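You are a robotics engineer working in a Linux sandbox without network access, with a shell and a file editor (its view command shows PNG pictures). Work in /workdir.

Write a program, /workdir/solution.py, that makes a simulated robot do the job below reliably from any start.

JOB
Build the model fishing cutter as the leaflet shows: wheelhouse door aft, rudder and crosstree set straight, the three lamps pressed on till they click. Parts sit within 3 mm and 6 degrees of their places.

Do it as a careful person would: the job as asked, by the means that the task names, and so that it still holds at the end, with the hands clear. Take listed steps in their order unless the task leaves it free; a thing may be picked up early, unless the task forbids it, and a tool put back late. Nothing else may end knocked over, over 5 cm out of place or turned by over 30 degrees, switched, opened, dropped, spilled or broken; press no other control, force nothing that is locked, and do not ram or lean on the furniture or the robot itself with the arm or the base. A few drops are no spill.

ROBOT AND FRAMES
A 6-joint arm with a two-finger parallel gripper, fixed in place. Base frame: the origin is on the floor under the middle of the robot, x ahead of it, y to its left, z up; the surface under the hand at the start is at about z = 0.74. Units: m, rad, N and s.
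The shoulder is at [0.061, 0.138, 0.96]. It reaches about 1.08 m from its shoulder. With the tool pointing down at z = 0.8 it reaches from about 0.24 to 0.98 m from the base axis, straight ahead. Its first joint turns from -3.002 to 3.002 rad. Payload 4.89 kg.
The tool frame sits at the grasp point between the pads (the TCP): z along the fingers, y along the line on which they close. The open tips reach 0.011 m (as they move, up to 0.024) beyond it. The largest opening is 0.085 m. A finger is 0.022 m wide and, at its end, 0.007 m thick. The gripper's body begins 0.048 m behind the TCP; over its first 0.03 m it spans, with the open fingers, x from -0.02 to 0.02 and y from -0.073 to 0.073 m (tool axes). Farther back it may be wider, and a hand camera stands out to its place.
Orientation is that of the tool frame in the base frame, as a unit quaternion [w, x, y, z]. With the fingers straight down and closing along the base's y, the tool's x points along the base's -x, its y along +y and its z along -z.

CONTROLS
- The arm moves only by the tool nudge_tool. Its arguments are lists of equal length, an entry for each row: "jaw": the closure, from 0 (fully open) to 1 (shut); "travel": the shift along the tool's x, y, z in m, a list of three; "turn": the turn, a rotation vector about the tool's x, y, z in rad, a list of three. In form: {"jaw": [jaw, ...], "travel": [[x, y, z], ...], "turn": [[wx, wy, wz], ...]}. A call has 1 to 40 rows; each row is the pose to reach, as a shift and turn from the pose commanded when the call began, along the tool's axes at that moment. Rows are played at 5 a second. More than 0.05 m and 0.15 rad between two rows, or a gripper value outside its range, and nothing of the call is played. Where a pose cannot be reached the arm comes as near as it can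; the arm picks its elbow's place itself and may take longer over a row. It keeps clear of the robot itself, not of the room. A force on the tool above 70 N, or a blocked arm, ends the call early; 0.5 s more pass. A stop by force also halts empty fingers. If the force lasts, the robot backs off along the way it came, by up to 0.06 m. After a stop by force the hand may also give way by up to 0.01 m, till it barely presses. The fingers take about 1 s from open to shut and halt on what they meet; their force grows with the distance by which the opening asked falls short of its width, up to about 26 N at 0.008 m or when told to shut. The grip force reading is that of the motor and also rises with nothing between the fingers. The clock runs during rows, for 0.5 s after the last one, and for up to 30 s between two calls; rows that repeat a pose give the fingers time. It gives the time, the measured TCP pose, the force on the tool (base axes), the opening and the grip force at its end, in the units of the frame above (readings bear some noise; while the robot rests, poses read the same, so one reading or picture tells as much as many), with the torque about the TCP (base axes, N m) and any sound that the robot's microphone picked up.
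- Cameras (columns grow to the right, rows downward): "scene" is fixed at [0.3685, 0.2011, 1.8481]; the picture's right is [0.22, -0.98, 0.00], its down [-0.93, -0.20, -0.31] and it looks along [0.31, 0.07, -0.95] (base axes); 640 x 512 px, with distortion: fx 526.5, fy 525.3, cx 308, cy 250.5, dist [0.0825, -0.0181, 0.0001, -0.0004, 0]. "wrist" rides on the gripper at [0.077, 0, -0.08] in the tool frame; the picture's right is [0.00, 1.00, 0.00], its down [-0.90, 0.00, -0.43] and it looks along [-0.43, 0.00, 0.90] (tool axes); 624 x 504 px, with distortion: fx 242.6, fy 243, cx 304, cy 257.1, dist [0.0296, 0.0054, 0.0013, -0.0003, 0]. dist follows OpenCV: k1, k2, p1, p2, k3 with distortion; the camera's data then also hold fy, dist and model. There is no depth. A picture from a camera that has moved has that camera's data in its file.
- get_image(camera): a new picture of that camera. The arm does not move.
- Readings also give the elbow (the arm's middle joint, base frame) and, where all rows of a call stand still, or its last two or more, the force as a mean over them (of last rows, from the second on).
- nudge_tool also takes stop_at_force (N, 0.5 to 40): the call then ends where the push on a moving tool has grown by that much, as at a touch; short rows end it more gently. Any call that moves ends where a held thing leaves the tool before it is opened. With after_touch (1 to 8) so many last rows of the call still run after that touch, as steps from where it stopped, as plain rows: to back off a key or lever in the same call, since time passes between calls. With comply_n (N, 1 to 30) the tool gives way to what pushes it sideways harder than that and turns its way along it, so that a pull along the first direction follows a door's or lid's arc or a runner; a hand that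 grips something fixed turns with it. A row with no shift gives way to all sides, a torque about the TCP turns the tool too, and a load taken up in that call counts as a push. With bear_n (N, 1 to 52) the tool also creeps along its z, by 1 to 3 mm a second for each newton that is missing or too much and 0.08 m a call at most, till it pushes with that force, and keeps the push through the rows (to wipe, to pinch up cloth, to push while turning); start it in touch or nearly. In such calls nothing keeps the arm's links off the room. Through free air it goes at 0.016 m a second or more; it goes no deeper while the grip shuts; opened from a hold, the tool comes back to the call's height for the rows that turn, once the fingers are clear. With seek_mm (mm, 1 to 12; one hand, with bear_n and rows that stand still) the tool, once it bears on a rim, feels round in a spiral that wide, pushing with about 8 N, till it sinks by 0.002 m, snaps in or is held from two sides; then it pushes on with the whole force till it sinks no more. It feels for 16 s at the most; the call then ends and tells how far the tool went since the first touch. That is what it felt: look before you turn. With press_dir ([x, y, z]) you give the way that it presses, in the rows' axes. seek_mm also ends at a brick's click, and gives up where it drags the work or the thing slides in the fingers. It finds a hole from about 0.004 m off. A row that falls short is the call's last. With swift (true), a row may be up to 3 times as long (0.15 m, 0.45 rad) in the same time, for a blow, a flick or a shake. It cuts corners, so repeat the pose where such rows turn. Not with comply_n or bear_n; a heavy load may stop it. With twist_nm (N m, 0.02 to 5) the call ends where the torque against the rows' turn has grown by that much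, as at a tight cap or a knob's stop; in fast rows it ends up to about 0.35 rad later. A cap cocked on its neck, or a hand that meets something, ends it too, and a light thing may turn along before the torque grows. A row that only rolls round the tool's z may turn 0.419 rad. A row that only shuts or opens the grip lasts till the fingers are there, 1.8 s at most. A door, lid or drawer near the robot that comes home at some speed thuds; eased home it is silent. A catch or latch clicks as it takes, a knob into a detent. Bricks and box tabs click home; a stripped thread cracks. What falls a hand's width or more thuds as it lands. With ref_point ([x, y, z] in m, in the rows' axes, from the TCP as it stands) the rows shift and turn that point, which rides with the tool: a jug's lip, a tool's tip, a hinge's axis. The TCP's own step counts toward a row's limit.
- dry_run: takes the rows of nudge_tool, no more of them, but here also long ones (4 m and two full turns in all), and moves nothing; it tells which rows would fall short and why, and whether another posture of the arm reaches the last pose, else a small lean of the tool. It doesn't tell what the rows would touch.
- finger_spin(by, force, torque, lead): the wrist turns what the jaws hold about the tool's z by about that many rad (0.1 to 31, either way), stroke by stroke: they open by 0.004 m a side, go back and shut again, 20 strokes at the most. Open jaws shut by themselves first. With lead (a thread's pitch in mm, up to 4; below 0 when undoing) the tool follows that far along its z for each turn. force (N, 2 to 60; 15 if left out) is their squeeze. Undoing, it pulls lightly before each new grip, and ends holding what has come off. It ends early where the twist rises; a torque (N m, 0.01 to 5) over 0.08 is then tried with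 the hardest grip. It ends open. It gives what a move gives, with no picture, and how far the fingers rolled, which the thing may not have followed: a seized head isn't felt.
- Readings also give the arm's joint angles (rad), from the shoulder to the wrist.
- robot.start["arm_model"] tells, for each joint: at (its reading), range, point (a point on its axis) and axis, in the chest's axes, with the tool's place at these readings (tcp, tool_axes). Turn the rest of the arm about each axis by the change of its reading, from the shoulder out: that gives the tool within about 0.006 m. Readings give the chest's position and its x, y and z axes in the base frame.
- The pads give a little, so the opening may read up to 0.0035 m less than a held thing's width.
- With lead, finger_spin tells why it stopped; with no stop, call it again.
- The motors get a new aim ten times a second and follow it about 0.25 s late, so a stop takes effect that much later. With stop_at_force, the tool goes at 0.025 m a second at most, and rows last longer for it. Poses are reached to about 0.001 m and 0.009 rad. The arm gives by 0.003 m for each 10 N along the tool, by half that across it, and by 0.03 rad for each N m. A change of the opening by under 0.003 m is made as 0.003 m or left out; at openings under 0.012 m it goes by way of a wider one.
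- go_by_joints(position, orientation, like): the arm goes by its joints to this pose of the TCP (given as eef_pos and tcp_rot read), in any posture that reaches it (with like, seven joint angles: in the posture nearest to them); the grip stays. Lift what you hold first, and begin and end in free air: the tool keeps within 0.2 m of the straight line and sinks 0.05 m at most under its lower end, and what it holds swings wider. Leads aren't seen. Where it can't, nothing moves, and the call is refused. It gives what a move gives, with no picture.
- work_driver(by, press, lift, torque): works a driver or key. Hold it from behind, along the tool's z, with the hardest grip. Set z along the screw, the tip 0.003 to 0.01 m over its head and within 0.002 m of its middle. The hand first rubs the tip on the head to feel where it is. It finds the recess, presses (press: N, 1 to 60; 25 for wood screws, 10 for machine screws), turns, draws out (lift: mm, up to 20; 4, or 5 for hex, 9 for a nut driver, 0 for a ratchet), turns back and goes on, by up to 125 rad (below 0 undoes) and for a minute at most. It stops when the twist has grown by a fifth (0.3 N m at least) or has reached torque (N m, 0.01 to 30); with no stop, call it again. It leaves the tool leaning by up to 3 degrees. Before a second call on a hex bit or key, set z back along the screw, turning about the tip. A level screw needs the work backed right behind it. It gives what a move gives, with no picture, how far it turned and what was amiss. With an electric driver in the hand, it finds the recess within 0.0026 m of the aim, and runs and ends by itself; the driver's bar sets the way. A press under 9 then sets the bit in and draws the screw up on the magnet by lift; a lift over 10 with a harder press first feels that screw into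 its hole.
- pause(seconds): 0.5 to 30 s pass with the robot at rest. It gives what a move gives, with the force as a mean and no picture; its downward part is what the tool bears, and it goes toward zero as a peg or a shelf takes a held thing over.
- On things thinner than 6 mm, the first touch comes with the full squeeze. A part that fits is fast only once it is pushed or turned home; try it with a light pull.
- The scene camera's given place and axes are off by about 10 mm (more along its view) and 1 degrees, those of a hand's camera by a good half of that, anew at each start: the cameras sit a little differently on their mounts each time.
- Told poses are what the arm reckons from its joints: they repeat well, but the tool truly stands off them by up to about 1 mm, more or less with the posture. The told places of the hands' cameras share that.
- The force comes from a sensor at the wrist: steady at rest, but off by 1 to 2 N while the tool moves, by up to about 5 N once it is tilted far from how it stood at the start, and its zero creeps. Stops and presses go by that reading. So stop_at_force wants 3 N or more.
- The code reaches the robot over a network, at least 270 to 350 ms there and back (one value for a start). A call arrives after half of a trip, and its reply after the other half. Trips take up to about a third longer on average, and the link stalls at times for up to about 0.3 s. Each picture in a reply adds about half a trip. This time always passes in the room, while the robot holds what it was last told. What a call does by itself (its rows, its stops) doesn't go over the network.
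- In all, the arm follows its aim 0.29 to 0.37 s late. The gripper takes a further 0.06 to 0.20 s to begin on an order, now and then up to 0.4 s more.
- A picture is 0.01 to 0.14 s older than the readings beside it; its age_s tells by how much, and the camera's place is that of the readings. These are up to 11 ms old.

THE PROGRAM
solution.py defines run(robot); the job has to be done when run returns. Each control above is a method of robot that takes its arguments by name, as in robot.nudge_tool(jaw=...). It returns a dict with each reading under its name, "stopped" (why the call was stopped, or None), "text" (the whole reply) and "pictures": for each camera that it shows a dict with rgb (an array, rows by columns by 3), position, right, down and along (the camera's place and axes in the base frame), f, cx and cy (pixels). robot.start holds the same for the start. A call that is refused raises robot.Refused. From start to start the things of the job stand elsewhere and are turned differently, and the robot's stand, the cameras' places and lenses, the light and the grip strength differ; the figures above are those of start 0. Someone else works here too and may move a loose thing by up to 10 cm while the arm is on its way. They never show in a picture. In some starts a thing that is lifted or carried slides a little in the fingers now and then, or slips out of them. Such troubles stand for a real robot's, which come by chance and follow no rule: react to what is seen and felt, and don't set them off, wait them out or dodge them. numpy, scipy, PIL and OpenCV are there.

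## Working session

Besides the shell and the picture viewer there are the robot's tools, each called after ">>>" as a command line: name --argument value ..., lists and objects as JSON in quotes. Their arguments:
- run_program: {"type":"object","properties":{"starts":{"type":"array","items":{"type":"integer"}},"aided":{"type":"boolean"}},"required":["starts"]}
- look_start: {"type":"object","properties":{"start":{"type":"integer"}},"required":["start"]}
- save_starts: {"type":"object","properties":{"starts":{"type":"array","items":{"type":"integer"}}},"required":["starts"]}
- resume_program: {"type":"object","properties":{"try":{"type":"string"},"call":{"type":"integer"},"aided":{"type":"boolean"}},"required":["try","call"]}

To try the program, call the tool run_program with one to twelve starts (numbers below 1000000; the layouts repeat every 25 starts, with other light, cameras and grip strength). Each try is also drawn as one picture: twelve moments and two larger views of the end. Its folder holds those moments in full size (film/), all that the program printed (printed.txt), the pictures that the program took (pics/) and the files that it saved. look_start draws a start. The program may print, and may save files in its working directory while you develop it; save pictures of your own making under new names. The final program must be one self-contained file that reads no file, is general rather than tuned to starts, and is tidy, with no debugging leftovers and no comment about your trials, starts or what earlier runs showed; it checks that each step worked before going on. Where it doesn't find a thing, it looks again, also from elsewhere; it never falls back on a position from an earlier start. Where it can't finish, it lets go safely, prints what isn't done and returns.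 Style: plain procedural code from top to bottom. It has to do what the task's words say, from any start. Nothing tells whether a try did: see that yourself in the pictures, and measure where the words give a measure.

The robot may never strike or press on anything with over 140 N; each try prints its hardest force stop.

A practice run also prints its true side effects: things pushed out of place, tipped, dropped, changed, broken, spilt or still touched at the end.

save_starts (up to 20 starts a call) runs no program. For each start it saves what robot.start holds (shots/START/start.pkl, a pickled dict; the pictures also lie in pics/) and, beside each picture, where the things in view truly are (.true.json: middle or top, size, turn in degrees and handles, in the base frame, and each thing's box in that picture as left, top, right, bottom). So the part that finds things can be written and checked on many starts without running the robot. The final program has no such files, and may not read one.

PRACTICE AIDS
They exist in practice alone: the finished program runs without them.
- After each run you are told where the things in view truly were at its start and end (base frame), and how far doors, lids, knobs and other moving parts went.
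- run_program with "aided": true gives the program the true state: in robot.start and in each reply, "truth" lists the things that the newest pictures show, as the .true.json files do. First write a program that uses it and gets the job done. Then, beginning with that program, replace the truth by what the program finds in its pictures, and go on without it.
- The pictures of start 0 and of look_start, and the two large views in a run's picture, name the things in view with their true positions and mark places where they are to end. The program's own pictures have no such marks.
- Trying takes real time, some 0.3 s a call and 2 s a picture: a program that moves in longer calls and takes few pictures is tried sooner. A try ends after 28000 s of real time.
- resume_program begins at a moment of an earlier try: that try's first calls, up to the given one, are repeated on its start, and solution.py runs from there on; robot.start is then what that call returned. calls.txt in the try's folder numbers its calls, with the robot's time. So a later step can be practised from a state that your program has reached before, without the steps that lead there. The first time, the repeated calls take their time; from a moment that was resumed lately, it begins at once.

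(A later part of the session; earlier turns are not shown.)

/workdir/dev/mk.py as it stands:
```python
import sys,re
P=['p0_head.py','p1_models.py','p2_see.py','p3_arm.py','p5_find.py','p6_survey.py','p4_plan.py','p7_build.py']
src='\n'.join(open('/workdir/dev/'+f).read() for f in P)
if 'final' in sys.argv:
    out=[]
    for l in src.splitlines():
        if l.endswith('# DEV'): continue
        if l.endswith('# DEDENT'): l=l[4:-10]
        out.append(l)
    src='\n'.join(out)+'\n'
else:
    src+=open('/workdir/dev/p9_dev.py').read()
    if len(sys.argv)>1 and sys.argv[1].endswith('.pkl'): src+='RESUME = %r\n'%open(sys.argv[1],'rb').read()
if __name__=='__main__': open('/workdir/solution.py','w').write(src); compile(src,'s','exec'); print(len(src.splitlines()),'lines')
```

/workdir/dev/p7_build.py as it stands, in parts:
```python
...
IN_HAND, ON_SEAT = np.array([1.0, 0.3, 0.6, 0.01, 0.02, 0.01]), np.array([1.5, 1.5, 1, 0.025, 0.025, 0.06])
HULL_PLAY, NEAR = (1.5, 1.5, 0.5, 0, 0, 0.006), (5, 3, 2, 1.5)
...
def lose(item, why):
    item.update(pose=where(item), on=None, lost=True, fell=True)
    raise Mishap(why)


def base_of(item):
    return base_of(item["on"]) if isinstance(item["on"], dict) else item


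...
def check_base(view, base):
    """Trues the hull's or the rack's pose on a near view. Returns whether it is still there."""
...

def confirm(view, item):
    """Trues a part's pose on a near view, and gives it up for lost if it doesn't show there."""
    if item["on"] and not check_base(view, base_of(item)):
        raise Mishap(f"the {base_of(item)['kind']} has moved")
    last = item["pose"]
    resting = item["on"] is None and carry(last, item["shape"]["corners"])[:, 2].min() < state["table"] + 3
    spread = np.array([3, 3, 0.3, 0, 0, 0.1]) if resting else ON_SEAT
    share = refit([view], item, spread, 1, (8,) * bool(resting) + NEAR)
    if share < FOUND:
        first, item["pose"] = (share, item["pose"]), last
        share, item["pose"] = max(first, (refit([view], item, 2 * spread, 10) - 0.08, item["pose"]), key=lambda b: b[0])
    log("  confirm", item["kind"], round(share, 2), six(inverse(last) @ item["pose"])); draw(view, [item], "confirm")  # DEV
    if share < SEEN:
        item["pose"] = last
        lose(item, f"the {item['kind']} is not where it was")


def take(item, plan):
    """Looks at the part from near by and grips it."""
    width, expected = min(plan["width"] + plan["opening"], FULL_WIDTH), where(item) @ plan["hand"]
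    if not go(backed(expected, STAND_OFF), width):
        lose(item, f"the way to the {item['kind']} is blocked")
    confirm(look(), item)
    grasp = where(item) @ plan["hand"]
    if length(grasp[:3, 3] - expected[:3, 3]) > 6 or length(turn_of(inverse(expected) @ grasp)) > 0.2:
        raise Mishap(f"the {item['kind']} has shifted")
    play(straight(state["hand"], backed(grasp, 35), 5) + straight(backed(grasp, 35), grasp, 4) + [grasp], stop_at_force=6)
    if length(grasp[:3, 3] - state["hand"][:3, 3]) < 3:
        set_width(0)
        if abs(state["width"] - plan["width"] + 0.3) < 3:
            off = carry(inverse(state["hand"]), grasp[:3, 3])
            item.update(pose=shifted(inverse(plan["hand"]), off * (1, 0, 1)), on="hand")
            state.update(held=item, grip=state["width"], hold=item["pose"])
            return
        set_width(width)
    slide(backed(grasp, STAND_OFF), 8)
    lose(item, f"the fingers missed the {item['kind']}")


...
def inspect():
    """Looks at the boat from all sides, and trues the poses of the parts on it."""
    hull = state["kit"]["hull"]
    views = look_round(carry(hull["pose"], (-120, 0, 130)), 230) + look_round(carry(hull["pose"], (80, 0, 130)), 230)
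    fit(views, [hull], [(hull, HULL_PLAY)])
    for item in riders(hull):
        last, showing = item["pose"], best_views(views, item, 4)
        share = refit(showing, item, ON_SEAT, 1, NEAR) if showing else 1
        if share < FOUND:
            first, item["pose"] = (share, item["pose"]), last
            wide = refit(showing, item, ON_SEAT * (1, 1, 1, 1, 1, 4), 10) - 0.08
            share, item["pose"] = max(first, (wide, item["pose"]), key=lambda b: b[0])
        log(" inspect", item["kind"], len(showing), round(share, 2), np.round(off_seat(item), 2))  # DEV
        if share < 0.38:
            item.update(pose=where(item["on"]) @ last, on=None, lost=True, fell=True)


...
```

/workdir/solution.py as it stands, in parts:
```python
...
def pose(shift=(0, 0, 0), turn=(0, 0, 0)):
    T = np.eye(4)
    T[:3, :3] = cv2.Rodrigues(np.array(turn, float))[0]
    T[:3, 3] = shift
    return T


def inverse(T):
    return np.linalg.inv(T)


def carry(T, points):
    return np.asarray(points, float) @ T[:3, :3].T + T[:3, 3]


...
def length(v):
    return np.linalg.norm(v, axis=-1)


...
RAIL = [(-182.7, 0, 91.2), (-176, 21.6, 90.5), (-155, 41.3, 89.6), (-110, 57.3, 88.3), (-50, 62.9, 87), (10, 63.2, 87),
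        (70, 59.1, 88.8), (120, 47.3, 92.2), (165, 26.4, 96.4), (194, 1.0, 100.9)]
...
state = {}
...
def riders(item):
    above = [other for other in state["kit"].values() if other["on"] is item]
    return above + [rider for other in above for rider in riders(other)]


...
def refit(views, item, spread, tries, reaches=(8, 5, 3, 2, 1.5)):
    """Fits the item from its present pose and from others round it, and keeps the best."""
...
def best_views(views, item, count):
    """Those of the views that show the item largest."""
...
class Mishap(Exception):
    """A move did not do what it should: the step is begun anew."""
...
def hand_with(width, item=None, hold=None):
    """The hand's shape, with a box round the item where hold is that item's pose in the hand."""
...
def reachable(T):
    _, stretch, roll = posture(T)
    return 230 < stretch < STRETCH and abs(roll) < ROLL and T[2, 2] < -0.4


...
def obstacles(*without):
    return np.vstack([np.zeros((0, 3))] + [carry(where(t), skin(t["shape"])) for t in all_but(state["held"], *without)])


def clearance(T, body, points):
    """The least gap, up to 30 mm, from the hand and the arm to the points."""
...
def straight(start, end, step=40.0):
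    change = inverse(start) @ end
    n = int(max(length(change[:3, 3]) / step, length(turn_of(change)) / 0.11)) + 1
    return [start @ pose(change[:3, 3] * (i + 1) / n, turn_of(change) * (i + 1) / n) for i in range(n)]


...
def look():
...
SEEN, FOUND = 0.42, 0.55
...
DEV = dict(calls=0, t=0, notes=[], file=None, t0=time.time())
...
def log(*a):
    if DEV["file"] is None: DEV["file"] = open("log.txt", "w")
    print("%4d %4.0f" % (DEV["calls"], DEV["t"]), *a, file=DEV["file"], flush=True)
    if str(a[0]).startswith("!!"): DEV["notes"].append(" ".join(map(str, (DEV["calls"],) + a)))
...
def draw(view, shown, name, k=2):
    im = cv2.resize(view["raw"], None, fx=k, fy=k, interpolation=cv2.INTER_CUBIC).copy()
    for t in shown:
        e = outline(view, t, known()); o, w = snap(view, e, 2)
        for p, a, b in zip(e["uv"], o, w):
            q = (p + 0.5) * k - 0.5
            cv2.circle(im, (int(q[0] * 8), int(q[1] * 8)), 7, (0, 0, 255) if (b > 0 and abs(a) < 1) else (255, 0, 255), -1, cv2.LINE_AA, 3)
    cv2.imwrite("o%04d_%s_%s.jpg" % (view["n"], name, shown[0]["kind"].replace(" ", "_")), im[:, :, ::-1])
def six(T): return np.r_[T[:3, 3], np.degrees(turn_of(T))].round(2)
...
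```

View /workdir/v/a.png

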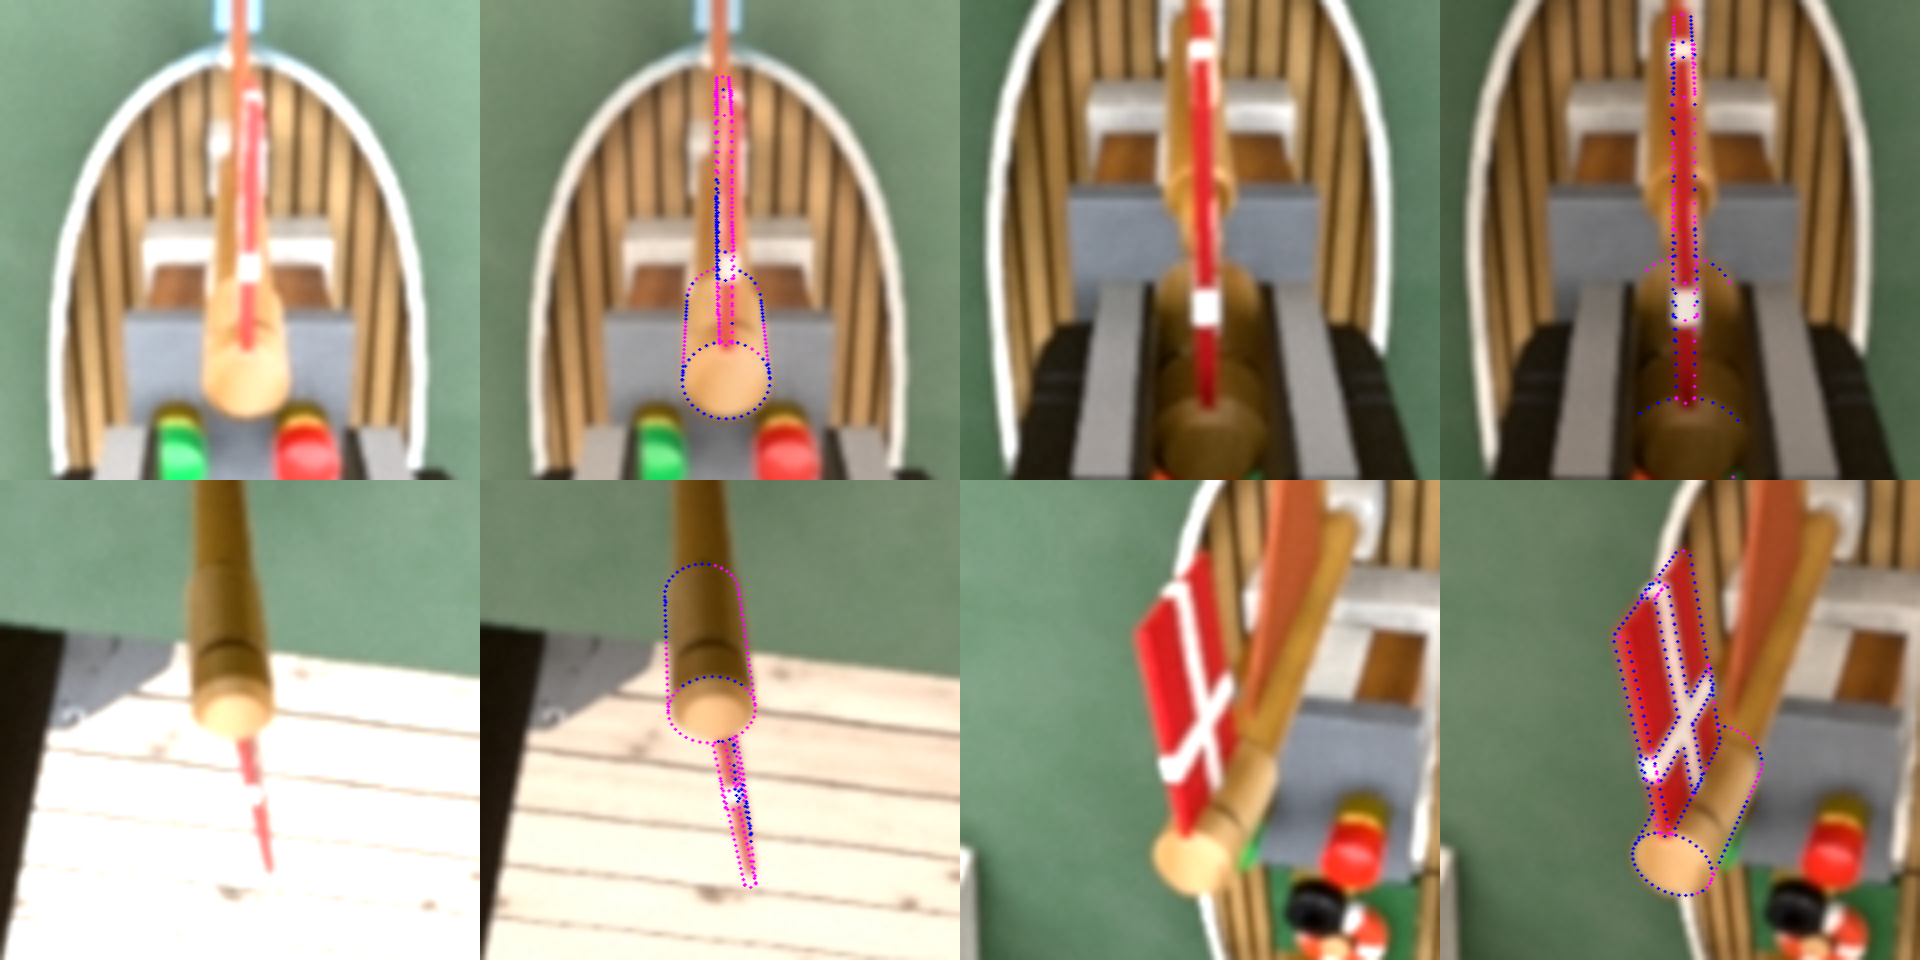

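```bash
cd /workdir/dev; python - <<'E'
def sub(f,a,b,n=1):
    s=open(f).read(); assert s.count(a)>=1,(f,a); open(f,'w').write(s.replace(a,b) if n==0 else s.replace(a,b,n))
def between(f,a,b,new):
    s=open(f).read(); i=s.index(a); j=s.index(b,i) if b else len(s); open(f,'w').write(s[:i]+new+s[j:])
F='p7_build.py'
between(F,'def confirm','def take','''def true_up(views, item, spread, wide_spread, reaches=NEAR):
    """Fits the part near its pose, and farther round if it doesn't show well there. Returns the share of edges found."""
    last = item["pose"]
    best = (refit(views, item, spread, 1, reaches), item["pose"])
    if best[0] < FOUND:
        item["pose"] = last
        best = max(best, (refit(views, item, wide_spread, 10) - 0.1, item["pose"]), key=lambda b: b[0])
    item["pose"] = best[1]
    return best[0]


def side_view():
    """One more view, with the hand rolled where it stands, if there is room for that."""
    body, points = hand_with(state["width"]), obstacles()
    for roll in (0.9, -0.9):
        way = straight(state["hand"], state["hand"] @ pose(turn=(0, 0, roll)))
        if all(reachable(T) and clearance(T, body, points) > 5 for T in way):
            play(way + way[-1:])
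            return [look()]
    return []


def confirm(item):
    """Trues a part's pose from near by, and gives it up for lost if it doesn't show there."""
    views, last = [look()], item["pose"]
    if item["on"] and not check_base(views[0], base_of(item)):
        raise Mishap(f"the {base_of(item)['kind']} has moved")
    if item["kind"] == "flag":
        views += side_view()
    resting = item["on"] is None and carry(last, item["shape"]["corners"])[:, 2].min() < state["table"] + 3
    spread = np.array([3, 3, 0.3, 0, 0, 0.1]) if resting else ON_SEAT
    share = true_up(views, item, spread, 2 * spread, (8,) * bool(resting) + NEAR)
    log("  confirm", item["kind"], round(share, 2), six(inverse(last) @ item["pose"])); draw(views[-1], [item], "confirm")  # DEV
    if share < SEEN:
        item["pose"] = last
        lose(item, f"the {item['kind']} is not where it was")


''')
sub(F,'confirm(look(), item)','confirm(item)',0)
between(F,'    for item in riders(hull):','        log(" inspect"','''    for item in riders(hull):
        # A box hardly shows under another, and it is right if that one is.
        last, showing = item["pose"], [] if item["kind"] == "box" and riders(item) else best_views(views, item, 4)
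        share = true_up(showing, item, ON_SEAT, ON_SEAT * (1, 1, 1, 1, 1, 4)) if showing else 1
''')
E
cat > drop.py <<'E'

_play, _put = play, put
DROP = dict(rng=None, armed=False, seen=set())
def put(item, carrier, seat, depth):
    if DROP["rng"] is None: DROP["rng"] = np.random.default_rng(int(state["kit"]["hull"]["pose"][0, 3] * 1000) % 100000)
    DROP["armed"] = carrier is not None and carrier["kind"] != "rack" and id(item) not in DROP["seen"] and DROP["rng"].random() < PDROP
    if carrier is not None: DROP["seen"].add(id(item))
    return _put(item, carrier, seat, depth)
def play(poses, **options):
    item = state["held"]
    if DROP["armed"] and item and not options and len(poses) > 3:
        H = inverse(state["kit"]["hull"]["pose"])
        at = np.array([carry(H @ T @ item["pose"], item["shape"]["middle"]) for T in poses])
        over = np.flatnonzero(np.abs(at[:, 1]) < np.interp(at[:, 0], *np.transpose(RAIL)[:2], 0, 0) + 25)
        over = [k for k in over if abs(at[k, 0]) < 215 and length(at[k, :2] - at[-1, :2]) > 8]
        if len(over):
            k = DROP["rng"].choice(over); DROP["armed"] = False
            _play(poses[:k + 1])
            log("!! TEST DROP", item["kind"], at[k].round())
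            state["robot"].nudge_tool(jaw=[max(0, 1 - (state["width"] + 12) / 85.2)] * 4, travel=[[0, 0, 0]] * 4, turn=[[0, 0, 0]] * 4)
            return _play([state["hand"]] * 4)
    return _play(poses, **options)
PDROP = 0.4
E
python mk.py; cat drop.py >> ../solution.py
```

```text
1654 lines
```

>>> run_program --starts '[50,51,53,55,58,60]' --aided true

```text
start 50: the program ran to its end; ended at 2164 s after 410 calls; force stops 0; side effects: none; picture: runs/019_start50/film.png
truly, at the start (base frame, m): cutter hull middle [0.755, 0.38, 0.821], turned 176.0 degrees; engine casing middle [0.637, 0.015, 0.76], turned -71.0 degrees; wheelhouse middle [0.496, -0.161, 0.76], turned -70.0 degrees; wheelhouse roof middle [0.481, 0.147, 0.744], turned -123.0 degrees; funnel middle [0.718, 0.127, 0.764], turned 99.0 degrees; fish hatch middle [0.603, 0.249, 0.755], turned -98.0 degrees; lifebuoy middle [0.557, 0.495, 0.745], turned 173.0 degrees; fish box middle [0.683, 0.224, 0.751], turned 9.0 degrees; fish box middle [0.74, -0.069, 0.751], turned -19.0 degrees; capstan middle [0.459, 0.483, 0.752], turned -68.0 degrees; main mast middle [0.72, 0.582, 0.822], turned -117.0 degrees; crosstree middle [0.465, -0.065, 0.744], turned -79.0 degrees; mizzen mast middle [0.684, 0.638, 0.82], turned -117.0 degrees; danish flag middle [0.627, 0.649, 0.782], turned -117.0 degrees; rudder middle [0.577, 0.677, 0.792], turned -117.0 degrees; red side lamp middle [0.637, 0.503, 0.747], turned -118.0 degrees
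truly, at the end (base frame, m): cutter hull middle [0.755, 0.38, 0.821], turned 176.0 degrees; engine casing middle [0.746, 0.353, 0.838], turned -10.0 degrees; wheelhouse middle [0.496, -0.161, 0.76], turned -70.0 degrees; wheelhouse roof middle [0.481, 0.147, 0.744], turned -123.0 degrees; funnel middle [0.718, 0.127, 0.764], turned 99.0 degrees; fish hatch middle [0.603, 0.249, 0.755], turned -98.0 degrees; lifebuoy middle [0.557, 0.495, 0.745], turned 173.0 degrees; fish box middle [0.683, 0.224, 0.751], turned 9.0 degrees; fish box middle [0.74, -0.069, 0.751], turned -19.0 degrees; capstan middle [0.459, 0.483, 0.752], turned -68.0 degrees; main mast middle [0.72, 0.582, 0.822], turned -117.0 degrees; crosstree middle [0.465, -0.065, 0.744], turned -79.0 degrees; mizzen mast middle [0.684, 0.638, 0.82], turned -117.0 degrees; danish flag middle [0.627, 0.649, 0.782], turned -117.0 degrees; rudder middle [0.577, 0.677, 0.792], turned -117.0 degrees; red side lamp middle [0.637, 0.503, 0.747], turned -118.0 degrees
Not done (a part would not go in its place): casing, rudder, wheelhouse, funnel, roof, green lamp, red lamp, hatch, box, capstan, upper box, lifebuoy, mizzen mast, main mast, flag, crosstree, yellow lamp.
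 grip the casing; 192 !! mishap: there is no room to grip the casing; 203 !! mishap: there is no room to grip the casing; 214 !! mishap: there is no room to grip the casing; 225 !! mishap: there is no room to grip the casing; 236 !! mishap: there is no room to grip the casing; 247 !! mishap: there is no room to grip the casing; 258 !! mishap: there is no room to grip the casing; 289 !! mishap: there is no room to grip the casing; 300 !! mishap: there is no room to grip the casing; 311 !! mishap: there is no room to grip the casing; 322 !! mishap: there is no room to grip the casing; 333 !! mishap: there is no room to grip the casing; 344 !! mishap: there is no room to grip the casing; 355 !! mishap: there is no room to grip the casing; 366 !! mishap: there is no room to grip the casing; 377 !! mishap: there is no room to grip the casing; 388 !! mishap: there is no room to grip the casing
calls 410 sim 2164 real 2479

start 51: the program ran to its end; ended at 393 s after 97 calls; force stops 0; side effects: none; picture: runs/019_start51/film.png
truly, at the start (base frame, m): cutter hull middle [0.538, -0.611, 0.821], turned -136.0 degrees; engine casing middle [0.688, -0.801, 0.76], turned -137.0 degrees; wheelhouse middle [0.463, -0.412, 0.76], turned 175.0 degrees; wheelhouse roof middle [0.405, -0.951, 0.744], turned 130.0 degrees; funnel middle [0.554, -0.738, 0.764], turned -44.0 degrees; fish hatch middle [0.355, -0.815, 0.755], turned 22.0 degrees; lifebuoy middle [0.525, -0.35, 0.745], turned -47.0 degrees; fish box middle [0.344, -0.589, 0.751], turned -28.0 degrees; fish box middle [0.124, -0.806, 0.751], turned 79.0 degrees; capstan middle [0.175, -0.669, 0.752], turned 60.0 degrees; main mast middle [0.727, -0.375, 0.822], turned -143.0 degrees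; crosstree middle [0.211, -1.006, 0.744], turned 126.0 degrees; mizzen mast middle [0.719, -0.309, 0.82], turned -143.0 degrees; danish flag middle [0.673, -0.274, 0.782], turned -143.0 degrees; rudder middle [0.64, -0.228, 0.792], turned -142.0 degrees; red side lamp middle [0.404, -0.487, 0.747], turned 149.0 degrees
truly, at the end (base frame, m): cutter hull middle [0.538, -0.611, 0.821], turned -136.0 degrees; engine casing middle [0.527, -0.368, 0.768], turned -6.0 degrees; wheelhouse middle [0.463, -0.413, 0.76], turned 173.0 degrees; wheelhouse roof middle [0.405, -0.951, 0.744], turned 130.0 degrees; funnel middle [0.554, -0.738, 0.764], turned -44.0 degrees; fish hatch middle [0.355, -0.815, 0.755], turned 22.0 degrees; lifebuoy middle [0.52, -0.342, 0.745], turned -57.0 degrees; fish box middle [0.344, -0.589, 0.751], turned -28.0 degrees; fish box middle [0.124, -0.806, 0.751], turned 79.0 degrees; capstan middle [0.175, -0.669, 0.752], turned 60.0 degrees; main mast middle [0.727, -0.375, 0.822], turned -143.0 degrees; crosstree middle [0.211, -1.006, 0.744], turned 126.0 degrees; mizzen mast middle [0.719, -0.309, 0.82], turned -143.0 degrees; danish flag middle [0.673, -0.274, 0.782], turned -143.0 degrees; rudder middle [0.64, -0.228, 0.792], turned -142.0 degrees; red side lamp middle [0.404, -0.487, 0.747], turned 149.0 degrees
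Not done (not found: casing): casing, rudder, wheelhouse, funnel, roof, green lamp, red lamp, hatch, box, capstan, upper box, lifebuoy, mizzen mast, main mast, flag, crosstree, yellow lamp.
41 !! TEST DROP casing [-122.   -3.  213.]; 43 !! mishap: the casing slipped out
calls 97 sim 392 real 719

start 53: the program ran to its end; ended at 1297 s after 391 calls; force stops 0; side effects: none; picture: runs/019_start53/film.png
truly, at the start (base frame, m): cutter hull middle [0.47, -0.603, 0.821], turned -135.0 degrees; engine casing middle [0.265, -0.81, 0.76], turned -170.0 degrees; wheelhouse middle [0.298, -0.583, 0.76], turned -149.0 degrees; wheelhouse roof middle [0.171, -0.879, 0.744], turned 166.0 degrees; funnel middle [0.362, -0.531, 0.764], turned -1.0 degrees; fish hatch middle [0.062, -0.728, 0.755], turned -150.0 degrees; lifebuoy middle [0.326, -0.47, 0.745], turned -31.0 degrees; fish box middle [0.559, -0.774, 0.751], turned -99.0 degrees; fish box middle [0.338, -0.879, 0.751], turned -26.0 degrees; capstan middle [0.588, -0.708, 0.752], turned -26.0 degrees; main mast middle [0.773, -0.447, 0.822], turned -144.0 degrees; crosstree middle [0.136, -0.608, 0.744], turned 13.0 degrees; mizzen mast middle [0.767, -0.381, 0.82], turned -144.0 degrees; danish flag middle [0.722, -0.345, 0.782], turned -144.0 degrees; rudder middle [0.689, -0.298, 0.792], turned -144.0 degrees; red side lamp middle [0.533, -0.244, 0.747], turned -101.0 degrees
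truly, at the end (base frame, m): cutter hull middle [0.47, -0.603, 0.821], turned -135.0 degrees; engine casing middle [0.527, -0.545, 0.842], turned -135.0 degrees; wheelhouse middle [0.541, -0.531, 0.862], turned -135.0 degrees; wheelhouse roof middle [0.54, -0.532, 0.886], turned 45.0 degrees; funnel middle [0.504, -0.568, 0.866], turned -38.0 degrees; fish hatch middle [0.465, -0.608, 0.842], turned -134.0 degrees; lifebuoy middle [0.465, -0.607, 0.848], turned -105.0 degrees; fish box middle [0.431, -0.643, 0.835], turned -135.0 degrees; fish box middle [0.431, -0.644, 0.853], turned -135.0 degrees; capstan middle [0.371, -0.703, 0.834], turned -67.0 degrees; main mast middle [0.402, -0.671, 0.892], turned -180.0 degrees; crosstree middle [0.136, -0.608, 0.744], turned 13.0 degrees; mizzen mast middle [0.601, -0.47, 0.89], turned -135.0 degrees; danish flag middle [0.679, -0.351, 0.756], turned 57.0 degrees; rudder middle [0.62, -0.452, 0.798], turned -135.0 degrees; red side lamp middle [0.552, -0.543, 0.904], turned 106.0 degrees
Not done (not found: flag): flag, crosstree, yellow lamp.
59 !! mishap: the wheelhouse slipped out; 211 !! TEST DROP box [145.  50. 146.]; 213 !! mishap: the box slipped out; 242 !! TEST DROP lifebuoy [  8. -39. 152.]; 244 !! mishap: the lifebuoy slipped out; 334 !! TEST DROP flag [-205.    3.  247.]; 336 !! mishap: the flag slipped out
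calls 391 sim 1297 real 1630

start 55: the program ran to its end; ended at 7991 s after 1820 calls; force stops 0; side effects: none; picture: runs/019_start55/film.png
truly, at the start (base frame, m): cutter hull middle [0.432, -0.659, 0.821], turned -133.0 degrees; engine casing middle [0.233, -0.848, 0.76], turned -147.0 degrees; wheelhouse middle [0.202, -0.661, 0.76], turned -117.0 degrees; wheelhouse roof middle [0.038, -0.872, 0.744], turned -118.0 degrees; funnel middle [0.422, -0.424, 0.764], turned -59.0 degrees; fish hatch middle [0.439, -0.822, 0.755], turned -76.0 degrees; lifebuoy middle [0.294, -0.621, 0.745], turned 167.0 degrees; fish box middle [0.393, -0.481, 0.751], turned -166.0 degrees; fish box middle [0.096, -0.796, 0.751], turned 61.0 degrees; capstan middle [0.134, -0.609, 0.752], turned 41.0 degrees; main mast middle [0.744, -0.458, 0.822], turned -123.0 degrees; crosstree middle [-0.009, -0.758, 0.744], turned 71.0 degrees; mizzen mast middle [0.716, -0.398, 0.82], turned -123.0 degrees; danish flag middle [0.661, -0.38, 0.782], turned -123.0 degrees; rudder middle [0.614, -0.348, 0.792], turned -123.0 degrees; red side lamp middle [0.384, -0.33, 0.747], turned -144.0 degrees
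truly, at the end (base frame, m): cutter hull middle [0.432, -0.659, 0.821], turned -133.0 degrees; engine casing middle [0.487, -0.6, 0.842], turned -132.0 degrees; wheelhouse middle [0.501, -0.585, 0.862], turned -132.0 degrees; wheelhouse roof middle [0.501, -0.585, 0.886], turned -132.0 degrees; funnel middle [0.465, -0.623, 0.866], turned -140.0 degrees; fish hatch middle [0.427, -0.663, 0.842], turned -133.0 degrees; lifebuoy middle [0.294, -0.621, 0.745], turned 167.0 degrees; fish box middle [0.394, -0.699, 0.835], turned -134.0 degrees; fish box middle [0.354, -0.706, 0.844], turned 29.0 degrees; capstan middle [0.336, -0.761, 0.834], turned -21.0 degrees; main mast middle [0.745, -0.458, 0.822], turned -124.0 degrees; crosstree middle [-0.009, -0.758, 0.744], turned 71.0 degrees; mizzen mast middle [0.716, -0.398, 0.82], turned -124.0 degrees; danish flag middle [0.661, -0.38, 0.782], turned -124.0 degrees; rudder middle [0.578, -0.504, 0.798], turned -134.0 degrees; red side lamp middle [0.513, -0.596, 0.904], turned 106.0 degrees
solution.py:1195: RuntimeWarning: invalid value encountered in arccos
  return length(miss[:2, 3]), miss[2, 3], np.arccos(min(miss[2, 2], 1)), abs(heading(miss)) * (not is_round(item))
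Not done (a part would not go in its place): upper box, lifebuoy, mizzen mast, main mast, flag, crosstree, yellow lamp.
x; 999 !! mishap: there is no room to grip the box; 1053 !! mishap: there is no room to grip the box; 1107 !! mishap: there is no room to grip the box; 1146 !! mishap: there is no room to grip the box; 1198 !! mishap: there is no room to grip the box; 1252 !! mishap: there is no room to grip the box; 1306 !! mishap: there is no room to grip the box; 1360 !! mishap: there is no room to grip the box; 1434 !! mishap: there is no room to grip the box; 1488 !! mishap: there is no room to grip the box; 1542 !! mishap: there is no room to grip the box; 1567 !! mishap: there is no room to grip the box; 1619 !! mishap: there is no room to grip the box; 1658 !! mishap: there is no room to grip the box; 1667 !! mishap: there is no room to grip the box; 1692 !! mishap: there is no room to grip the box; 1744 !! mishap: there is no room to grip the box; 1798 !! mishap: there is no room to grip the box
calls 1820 sim 7991 real 9189

start 58: the program ran to its end; ended at 866 s after 245 calls; force stops 0; side effects: none; picture: runs/019_start58/film.png
truly, at the start (base frame, m): cutter hull middle [0.456, -0.638, 0.821], turned 43.0 degrees; engine casing middle [0.291, -0.88, 0.76], turned -146.0 degrees; wheelhouse middle [-0.014, -0.876, 0.76], turned 158.0 degrees; wheelhouse roof middle [0.219, -0.622, 0.744], turned 150.0 degrees; funnel middle [0.685, -0.553, 0.764], turned 18.0 degrees; fish hatch middle [0.189, -0.841, 0.755], turned 90.0 degrees; lifebuoy middle [0.445, -0.309, 0.745], turned -120.0 degrees; fish box middle [0.134, -0.785, 0.751], turned 133.0 degrees; fish box middle [0.449, -0.829, 0.751], turned -103.0 degrees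; capstan middle [0.488, -0.365, 0.752], turned -53.0 degrees; main mast middle [0.738, -0.472, 0.822], turned -158.0 degrees; crosstree middle [0.168, -0.731, 0.744], turned -143.0 degrees; mizzen mast middle [0.749, -0.407, 0.82], turned -158.0 degrees; danish flag middle [0.714, -0.36, 0.782], turned -158.0 degrees; rudder middle [0.694, -0.307, 0.792], turned -158.0 degrees; red side lamp middle [0.211, -0.54, 0.747], turned 160.0 degrees
truly, at the end (base frame, m): cutter hull middle [0.456, -0.638, 0.821], turned 43.0 degrees; engine casing middle [0.397, -0.692, 0.842], turned 43.0 degrees; wheelhouse middle [0.382, -0.705, 0.862], turned 43.0 degrees; wheelhouse roof middle [0.382, -0.705, 0.886], turned 43.0 degrees; funnel middle [0.421, -0.671, 0.866], turned -48.0 degrees; fish hatch middle [0.189, -0.841, 0.755], turned 90.0 degrees; lifebuoy middle [0.445, -0.309, 0.745], turned -120.0 degrees; fish box middle [0.134, -0.785, 0.751], turned 133.0 degrees; fish box middle [0.449, -0.829, 0.751], turned -103.0 degrees; capstan middle [0.488, -0.365, 0.752], turned -53.0 degrees; main mast middle [0.738, -0.472, 0.822], turned -158.0 degrees; crosstree middle [0.168, -0.731, 0.744], turned -143.0 degrees; mizzen mast middle [0.749, -0.407, 0.82], turned -158.0 degrees; danish flag middle [0.714, -0.36, 0.782], turned -158.0 degrees; rudder middle [0.3, -0.782, 0.798], turned 43.0 degrees; red side lamp middle [0.211, -0.54, 0.747], turned 160.0 degrees
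Not done (row 1 steps farther than a row can; nothing moved): red lamp, hatch, box, capstan, upper box, lifebuoy, mizzen mast, main mast, flag, crosstree, yellow lamp.
41 !! mishap: the casing slipped out; 73 !! TEST DROP rudder [ 97. -30. 237.]; 75 !! mishap: the rudder slipped out; 104 !! mishap: the rudder slipped out; 214 !! TEST DROP green lamp [-173.   12.  185.]; 216 !! mishap: the green lamp slipped out
calls 245 sim 866 real 1256

start 60: the program ran to its end; ended at 1436 s after 424 calls; force stops 0; side effects: none; picture: runs/019_start60/film.png
truly, at the start (base frame, m): cutter hull middle [0.409, -0.69, 0.821], turned -137.0 degrees; engine casing middle [0.245, -0.987, 0.76], turned -15.0 degrees; wheelhouse middle [0.409, -0.869, 0.76], turned -143.0 degrees; wheelhouse roof middle [0.141, -0.918, 0.744], turned -82.0 degrees; funnel middle [0.277, -0.611, 0.764], turned -120.0 degrees; fish hatch middle [0.168, -0.605, 0.755], turned 162.0 degrees; lifebuoy middle [0.175, -0.797, 0.745], turned 62.0 degrees; fish box middle [0.341, -0.478, 0.751], turned -149.0 degrees; fish box middle [0.066, -0.839, 0.751], turned -46.0 degrees; capstan middle [0.359, -0.366, 0.752], turned -118.0 degrees; main mast middle [0.787, -0.527, 0.822], turned -150.0 degrees; crosstree middle [0.084, -0.753, 0.744], turned -130.0 degrees; mizzen mast middle [0.788, -0.461, 0.82], turned -150.0 degrees; danish flag middle [0.747, -0.42, 0.782], turned -150.0 degrees; rudder middle [0.72, -0.369, 0.792], turned -150.0 degrees; red side lamp middle [0.553, -0.434, 0.747], turned -147.0 degrees
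truly, at the end (base frame, m): cutter hull middle [0.408, -0.69, 0.821], turned -137.0 degrees; engine casing middle [0.468, -0.635, 0.842], turned -135.0 degrees; wheelhouse middle [0.482, -0.622, 0.862], turned -135.0 degrees; wheelhouse roof middle [0.483, -0.622, 0.886], turned -137.0 degrees; funnel middle [0.446, -0.658, 0.866], turned -174.0 degrees; fish hatch middle [0.404, -0.694, 0.842], turned 43.0 degrees; lifebuoy middle [0.405, -0.695, 0.848], turned 66.0 degrees; fish box middle [0.367, -0.728, 0.835], turned -137.0 degrees; fish box middle [0.366, -0.728, 0.853], turned -137.0 degrees; capstan middle [0.305, -0.786, 0.834], turned -149.0 degrees; main mast middle [0.484, -0.717, 0.81], turned -142.0 degrees; crosstree middle [0.084, -0.753, 0.744], turned -130.0 degrees; mizzen mast middle [0.546, -0.563, 0.89], turned -137.0 degrees; danish flag middle [0.748, -0.422, 0.782], turned -150.0 degrees; rudder middle [0.565, -0.546, 0.798], turned -138.0 degrees; red side lamp middle [0.493, -0.633, 0.904], turned 102.0 degrees
Not done (not found: main mast): main mast, flag, crosstree, yellow lamp.
86 !! TEST DROP funnel [ -5. -62. 154.]; 88 !! mishap: the funnel slipped out; 111 !! mishap: the funnel is not where it was; 123 !! mishap: the funnel is not where it was; 247 !! TEST DROP hatch [ 42. -53. 136.]; 249 !! mishap: the hatch slipped out; 288 !! mishap: the capstan has shifted; 368 !! TEST DROP main mast [-38.  72. 236.]; 370 !! mishap: the main mast slipped out
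calls 424 sim 1436 real 2035
```

```bash
cd /workdir/dev; ls -la; wc -l p*.py; cat mk.py
```

```text
total 312
drwxr-xr-x 2 agent agent  4096 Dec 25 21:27 .
drwxr-xr-x 8 agent agent  4096 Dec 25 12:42 ..
-rw-r--r-- 1 agent agent  2468 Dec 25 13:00 ba.py
-rw-r--r-- 1 agent agent  1337 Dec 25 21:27 drop.py
-rw-r--r-- 1 agent agent  2279 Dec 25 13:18 dv.py
-rw-r--r-- 1 agent agent  5977 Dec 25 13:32 e1.py
-rw-r--r-- 1 agent agent  2179 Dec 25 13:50 e2.py
-rw-r--r-- 1 agent agent  3034 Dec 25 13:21 f_hull.py
-rw-r--r-- 1 agent agent  2764 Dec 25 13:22 f_parts.py
-rw-r--r-- 1 agent agent  2266 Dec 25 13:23 f_rack.py
-rw-r--r-- 1 agent agent  3114 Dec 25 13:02 geo.py
-rw-r--r-- 1 agent agent  2280 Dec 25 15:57 h.py
-rw-r--r-- 1 agent agent  1895 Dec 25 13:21 hull.pkl
-rw-r--r-- 1 agent agent  1293 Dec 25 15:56 lv.py
-rw-r--r-- 1 agent agent   678 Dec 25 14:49 mk.py
-rw-r--r-- 1 agent agent  5048 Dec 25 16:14 p0_head.py
-rw-r--r-- 1 agent agent  8152 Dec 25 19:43 p1_models.py
-rw-r--r-- 1 agent agent  9844 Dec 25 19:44 p2_see.py
-rw-r--r-- 1 agent agent 10284 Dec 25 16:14 p3_arm.py
-rw-r--r-- 1 agent agent  7855 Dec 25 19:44 p4_plan.py
-rw-r--r-- 1 agent agent 11444 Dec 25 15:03 p5_find.py
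-rw-r--r-- 1 agent agent  4992 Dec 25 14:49 p6_survey.py
-rw-r--r-- 1 agent agent 19494 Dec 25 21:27 p7_build.py
-rw-r--r-- 1 agent agent  3656 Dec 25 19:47 p9_dev.py
-rw-r--r-- 1 agent agent  4747 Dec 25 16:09 pf2.py
-rw-r--r-- 1 agent agent  3829 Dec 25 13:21 pfit.py
-rw-r--r-- 1 agent agent   958 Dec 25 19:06 st.py
-rw-r--r-- 1 agent agent   443 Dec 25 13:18 t1.py
-rw-r--r-- 1 agent agent  1285 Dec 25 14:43 t10.py
-rw-r--r-- 1 agent agent   546 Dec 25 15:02 t11.py
-rw-r--r-- 1 agent agent   568 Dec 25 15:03 t12.py
-rw-r--r-- 1 agent agent   806 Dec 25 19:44 t13.py
-rw-r--r-- 1 agent agent  1038 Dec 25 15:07 t14.py
-rw-r--r-- 1 agent agent  1378 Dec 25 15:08 t15.py
-rw-r--r-- 1 agent agent  1470 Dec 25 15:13 t16.py
-rw-r--r-- 1 agent agent   578 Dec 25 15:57 t17.py
-rw-r--r-- 1 agent agent   450 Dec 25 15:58 t18.py
-rw-r--r-- 1 agent agent   789 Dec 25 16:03 t19.py
-rw-r--r-- 1 agent agent  1113 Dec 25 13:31 t2.py
-rw-r--r-- 1 agent agent   729 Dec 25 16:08 t20.py
-rw-r--r-- 1 agent agent   715 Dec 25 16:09 t21.py
-rw-r--r-- 1 agent agent   389 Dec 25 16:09 t22.py
-rw-r--r-- 1 agent agent  1353 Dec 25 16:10 t23.py
-rw-r--r-- 1 agent agent   806 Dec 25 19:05 t24.py
-rw-r--r-- 1 agent agent   420 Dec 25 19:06 t25.py
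-rw-r--r-- 1 agent agent   670 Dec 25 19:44 t26.py
-rw-r--r-- 1 agent agent   712 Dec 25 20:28 t27.py
-rw-r--r-- 1 agent agent   760 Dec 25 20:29 t28.py
-rw-r--r-- 1 agent agent   877 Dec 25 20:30 t29.py
-rw-r--r-- 1 agent agent  1138 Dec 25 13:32 t3.py
-rw-r--r-- 1 agent agent   766 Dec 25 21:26 t30.py
-rw-r--r-- 1 agent agent   485 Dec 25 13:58 t4.py
-rw-r--r-- 1 agent agent   671 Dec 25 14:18 t5.py
-rw-r--r-- 1 agent agent  1000 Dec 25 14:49 t6.py
-rw-r--r-- 1 agent agent   484 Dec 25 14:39 t7.py
-rw-r--r-- 1 agent agent  2195 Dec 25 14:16 t8.py
-rw-r--r-- 1 agent agent   709 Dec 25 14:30 t9.py
-rw-r--r-- 1 agent agent   739 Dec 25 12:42 x1.py
-rw-r--r-- 1 agent agent  2672 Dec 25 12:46 x2.py
-rw-r--r-- 1 agent agent  2046 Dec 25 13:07 x3.py
-rw-r--r-- 1 agent agent   841 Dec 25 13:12 x4.py
-rw-r--r-- 1 agent agent  3343 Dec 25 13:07 xlib.py
  144 p0_head.py
  123 p1_models.py
  210 p2_see.py
  222 p3_arm.py
  142 p4_plan.py
  207 p5_find.py
  108 p6_survey.py
  434 p7_build.py
   57 p9_dev.py
   74 pf2.py
   62 pfit.py
 1783 total
import sys,re
P=['p0_head.py','p1_models.py','p2_see.py','p3_arm.py','p5_find.py','p6_survey.py','p4_plan.py','p7_build.py']
src='\n'.join(open('/workdir/dev/'+f).read() for f in P)
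if 'final' in sys.argv:
    out=[]
    for l in src.splitlines():
        if l.endswith('# DEV'): continue
        if l.endswith('# DEDENT'): l=l[4:-10]
        out.append(l)
    src='\n'.join(out)+'\n'
else:
    src+=open('/workdir/dev/p9_dev.py').read()
    if len(sys.argv)>1 and sys.argv[1].endswith('.pkl'): src+='RESUME = %r\n'%open(sys.argv[1],'rb').read()
if __name__=='__main__': open('/workdir/solution.py','w').write(src); compile(src,'s','exec'); print(len(src.splitlines()),'lines')
```

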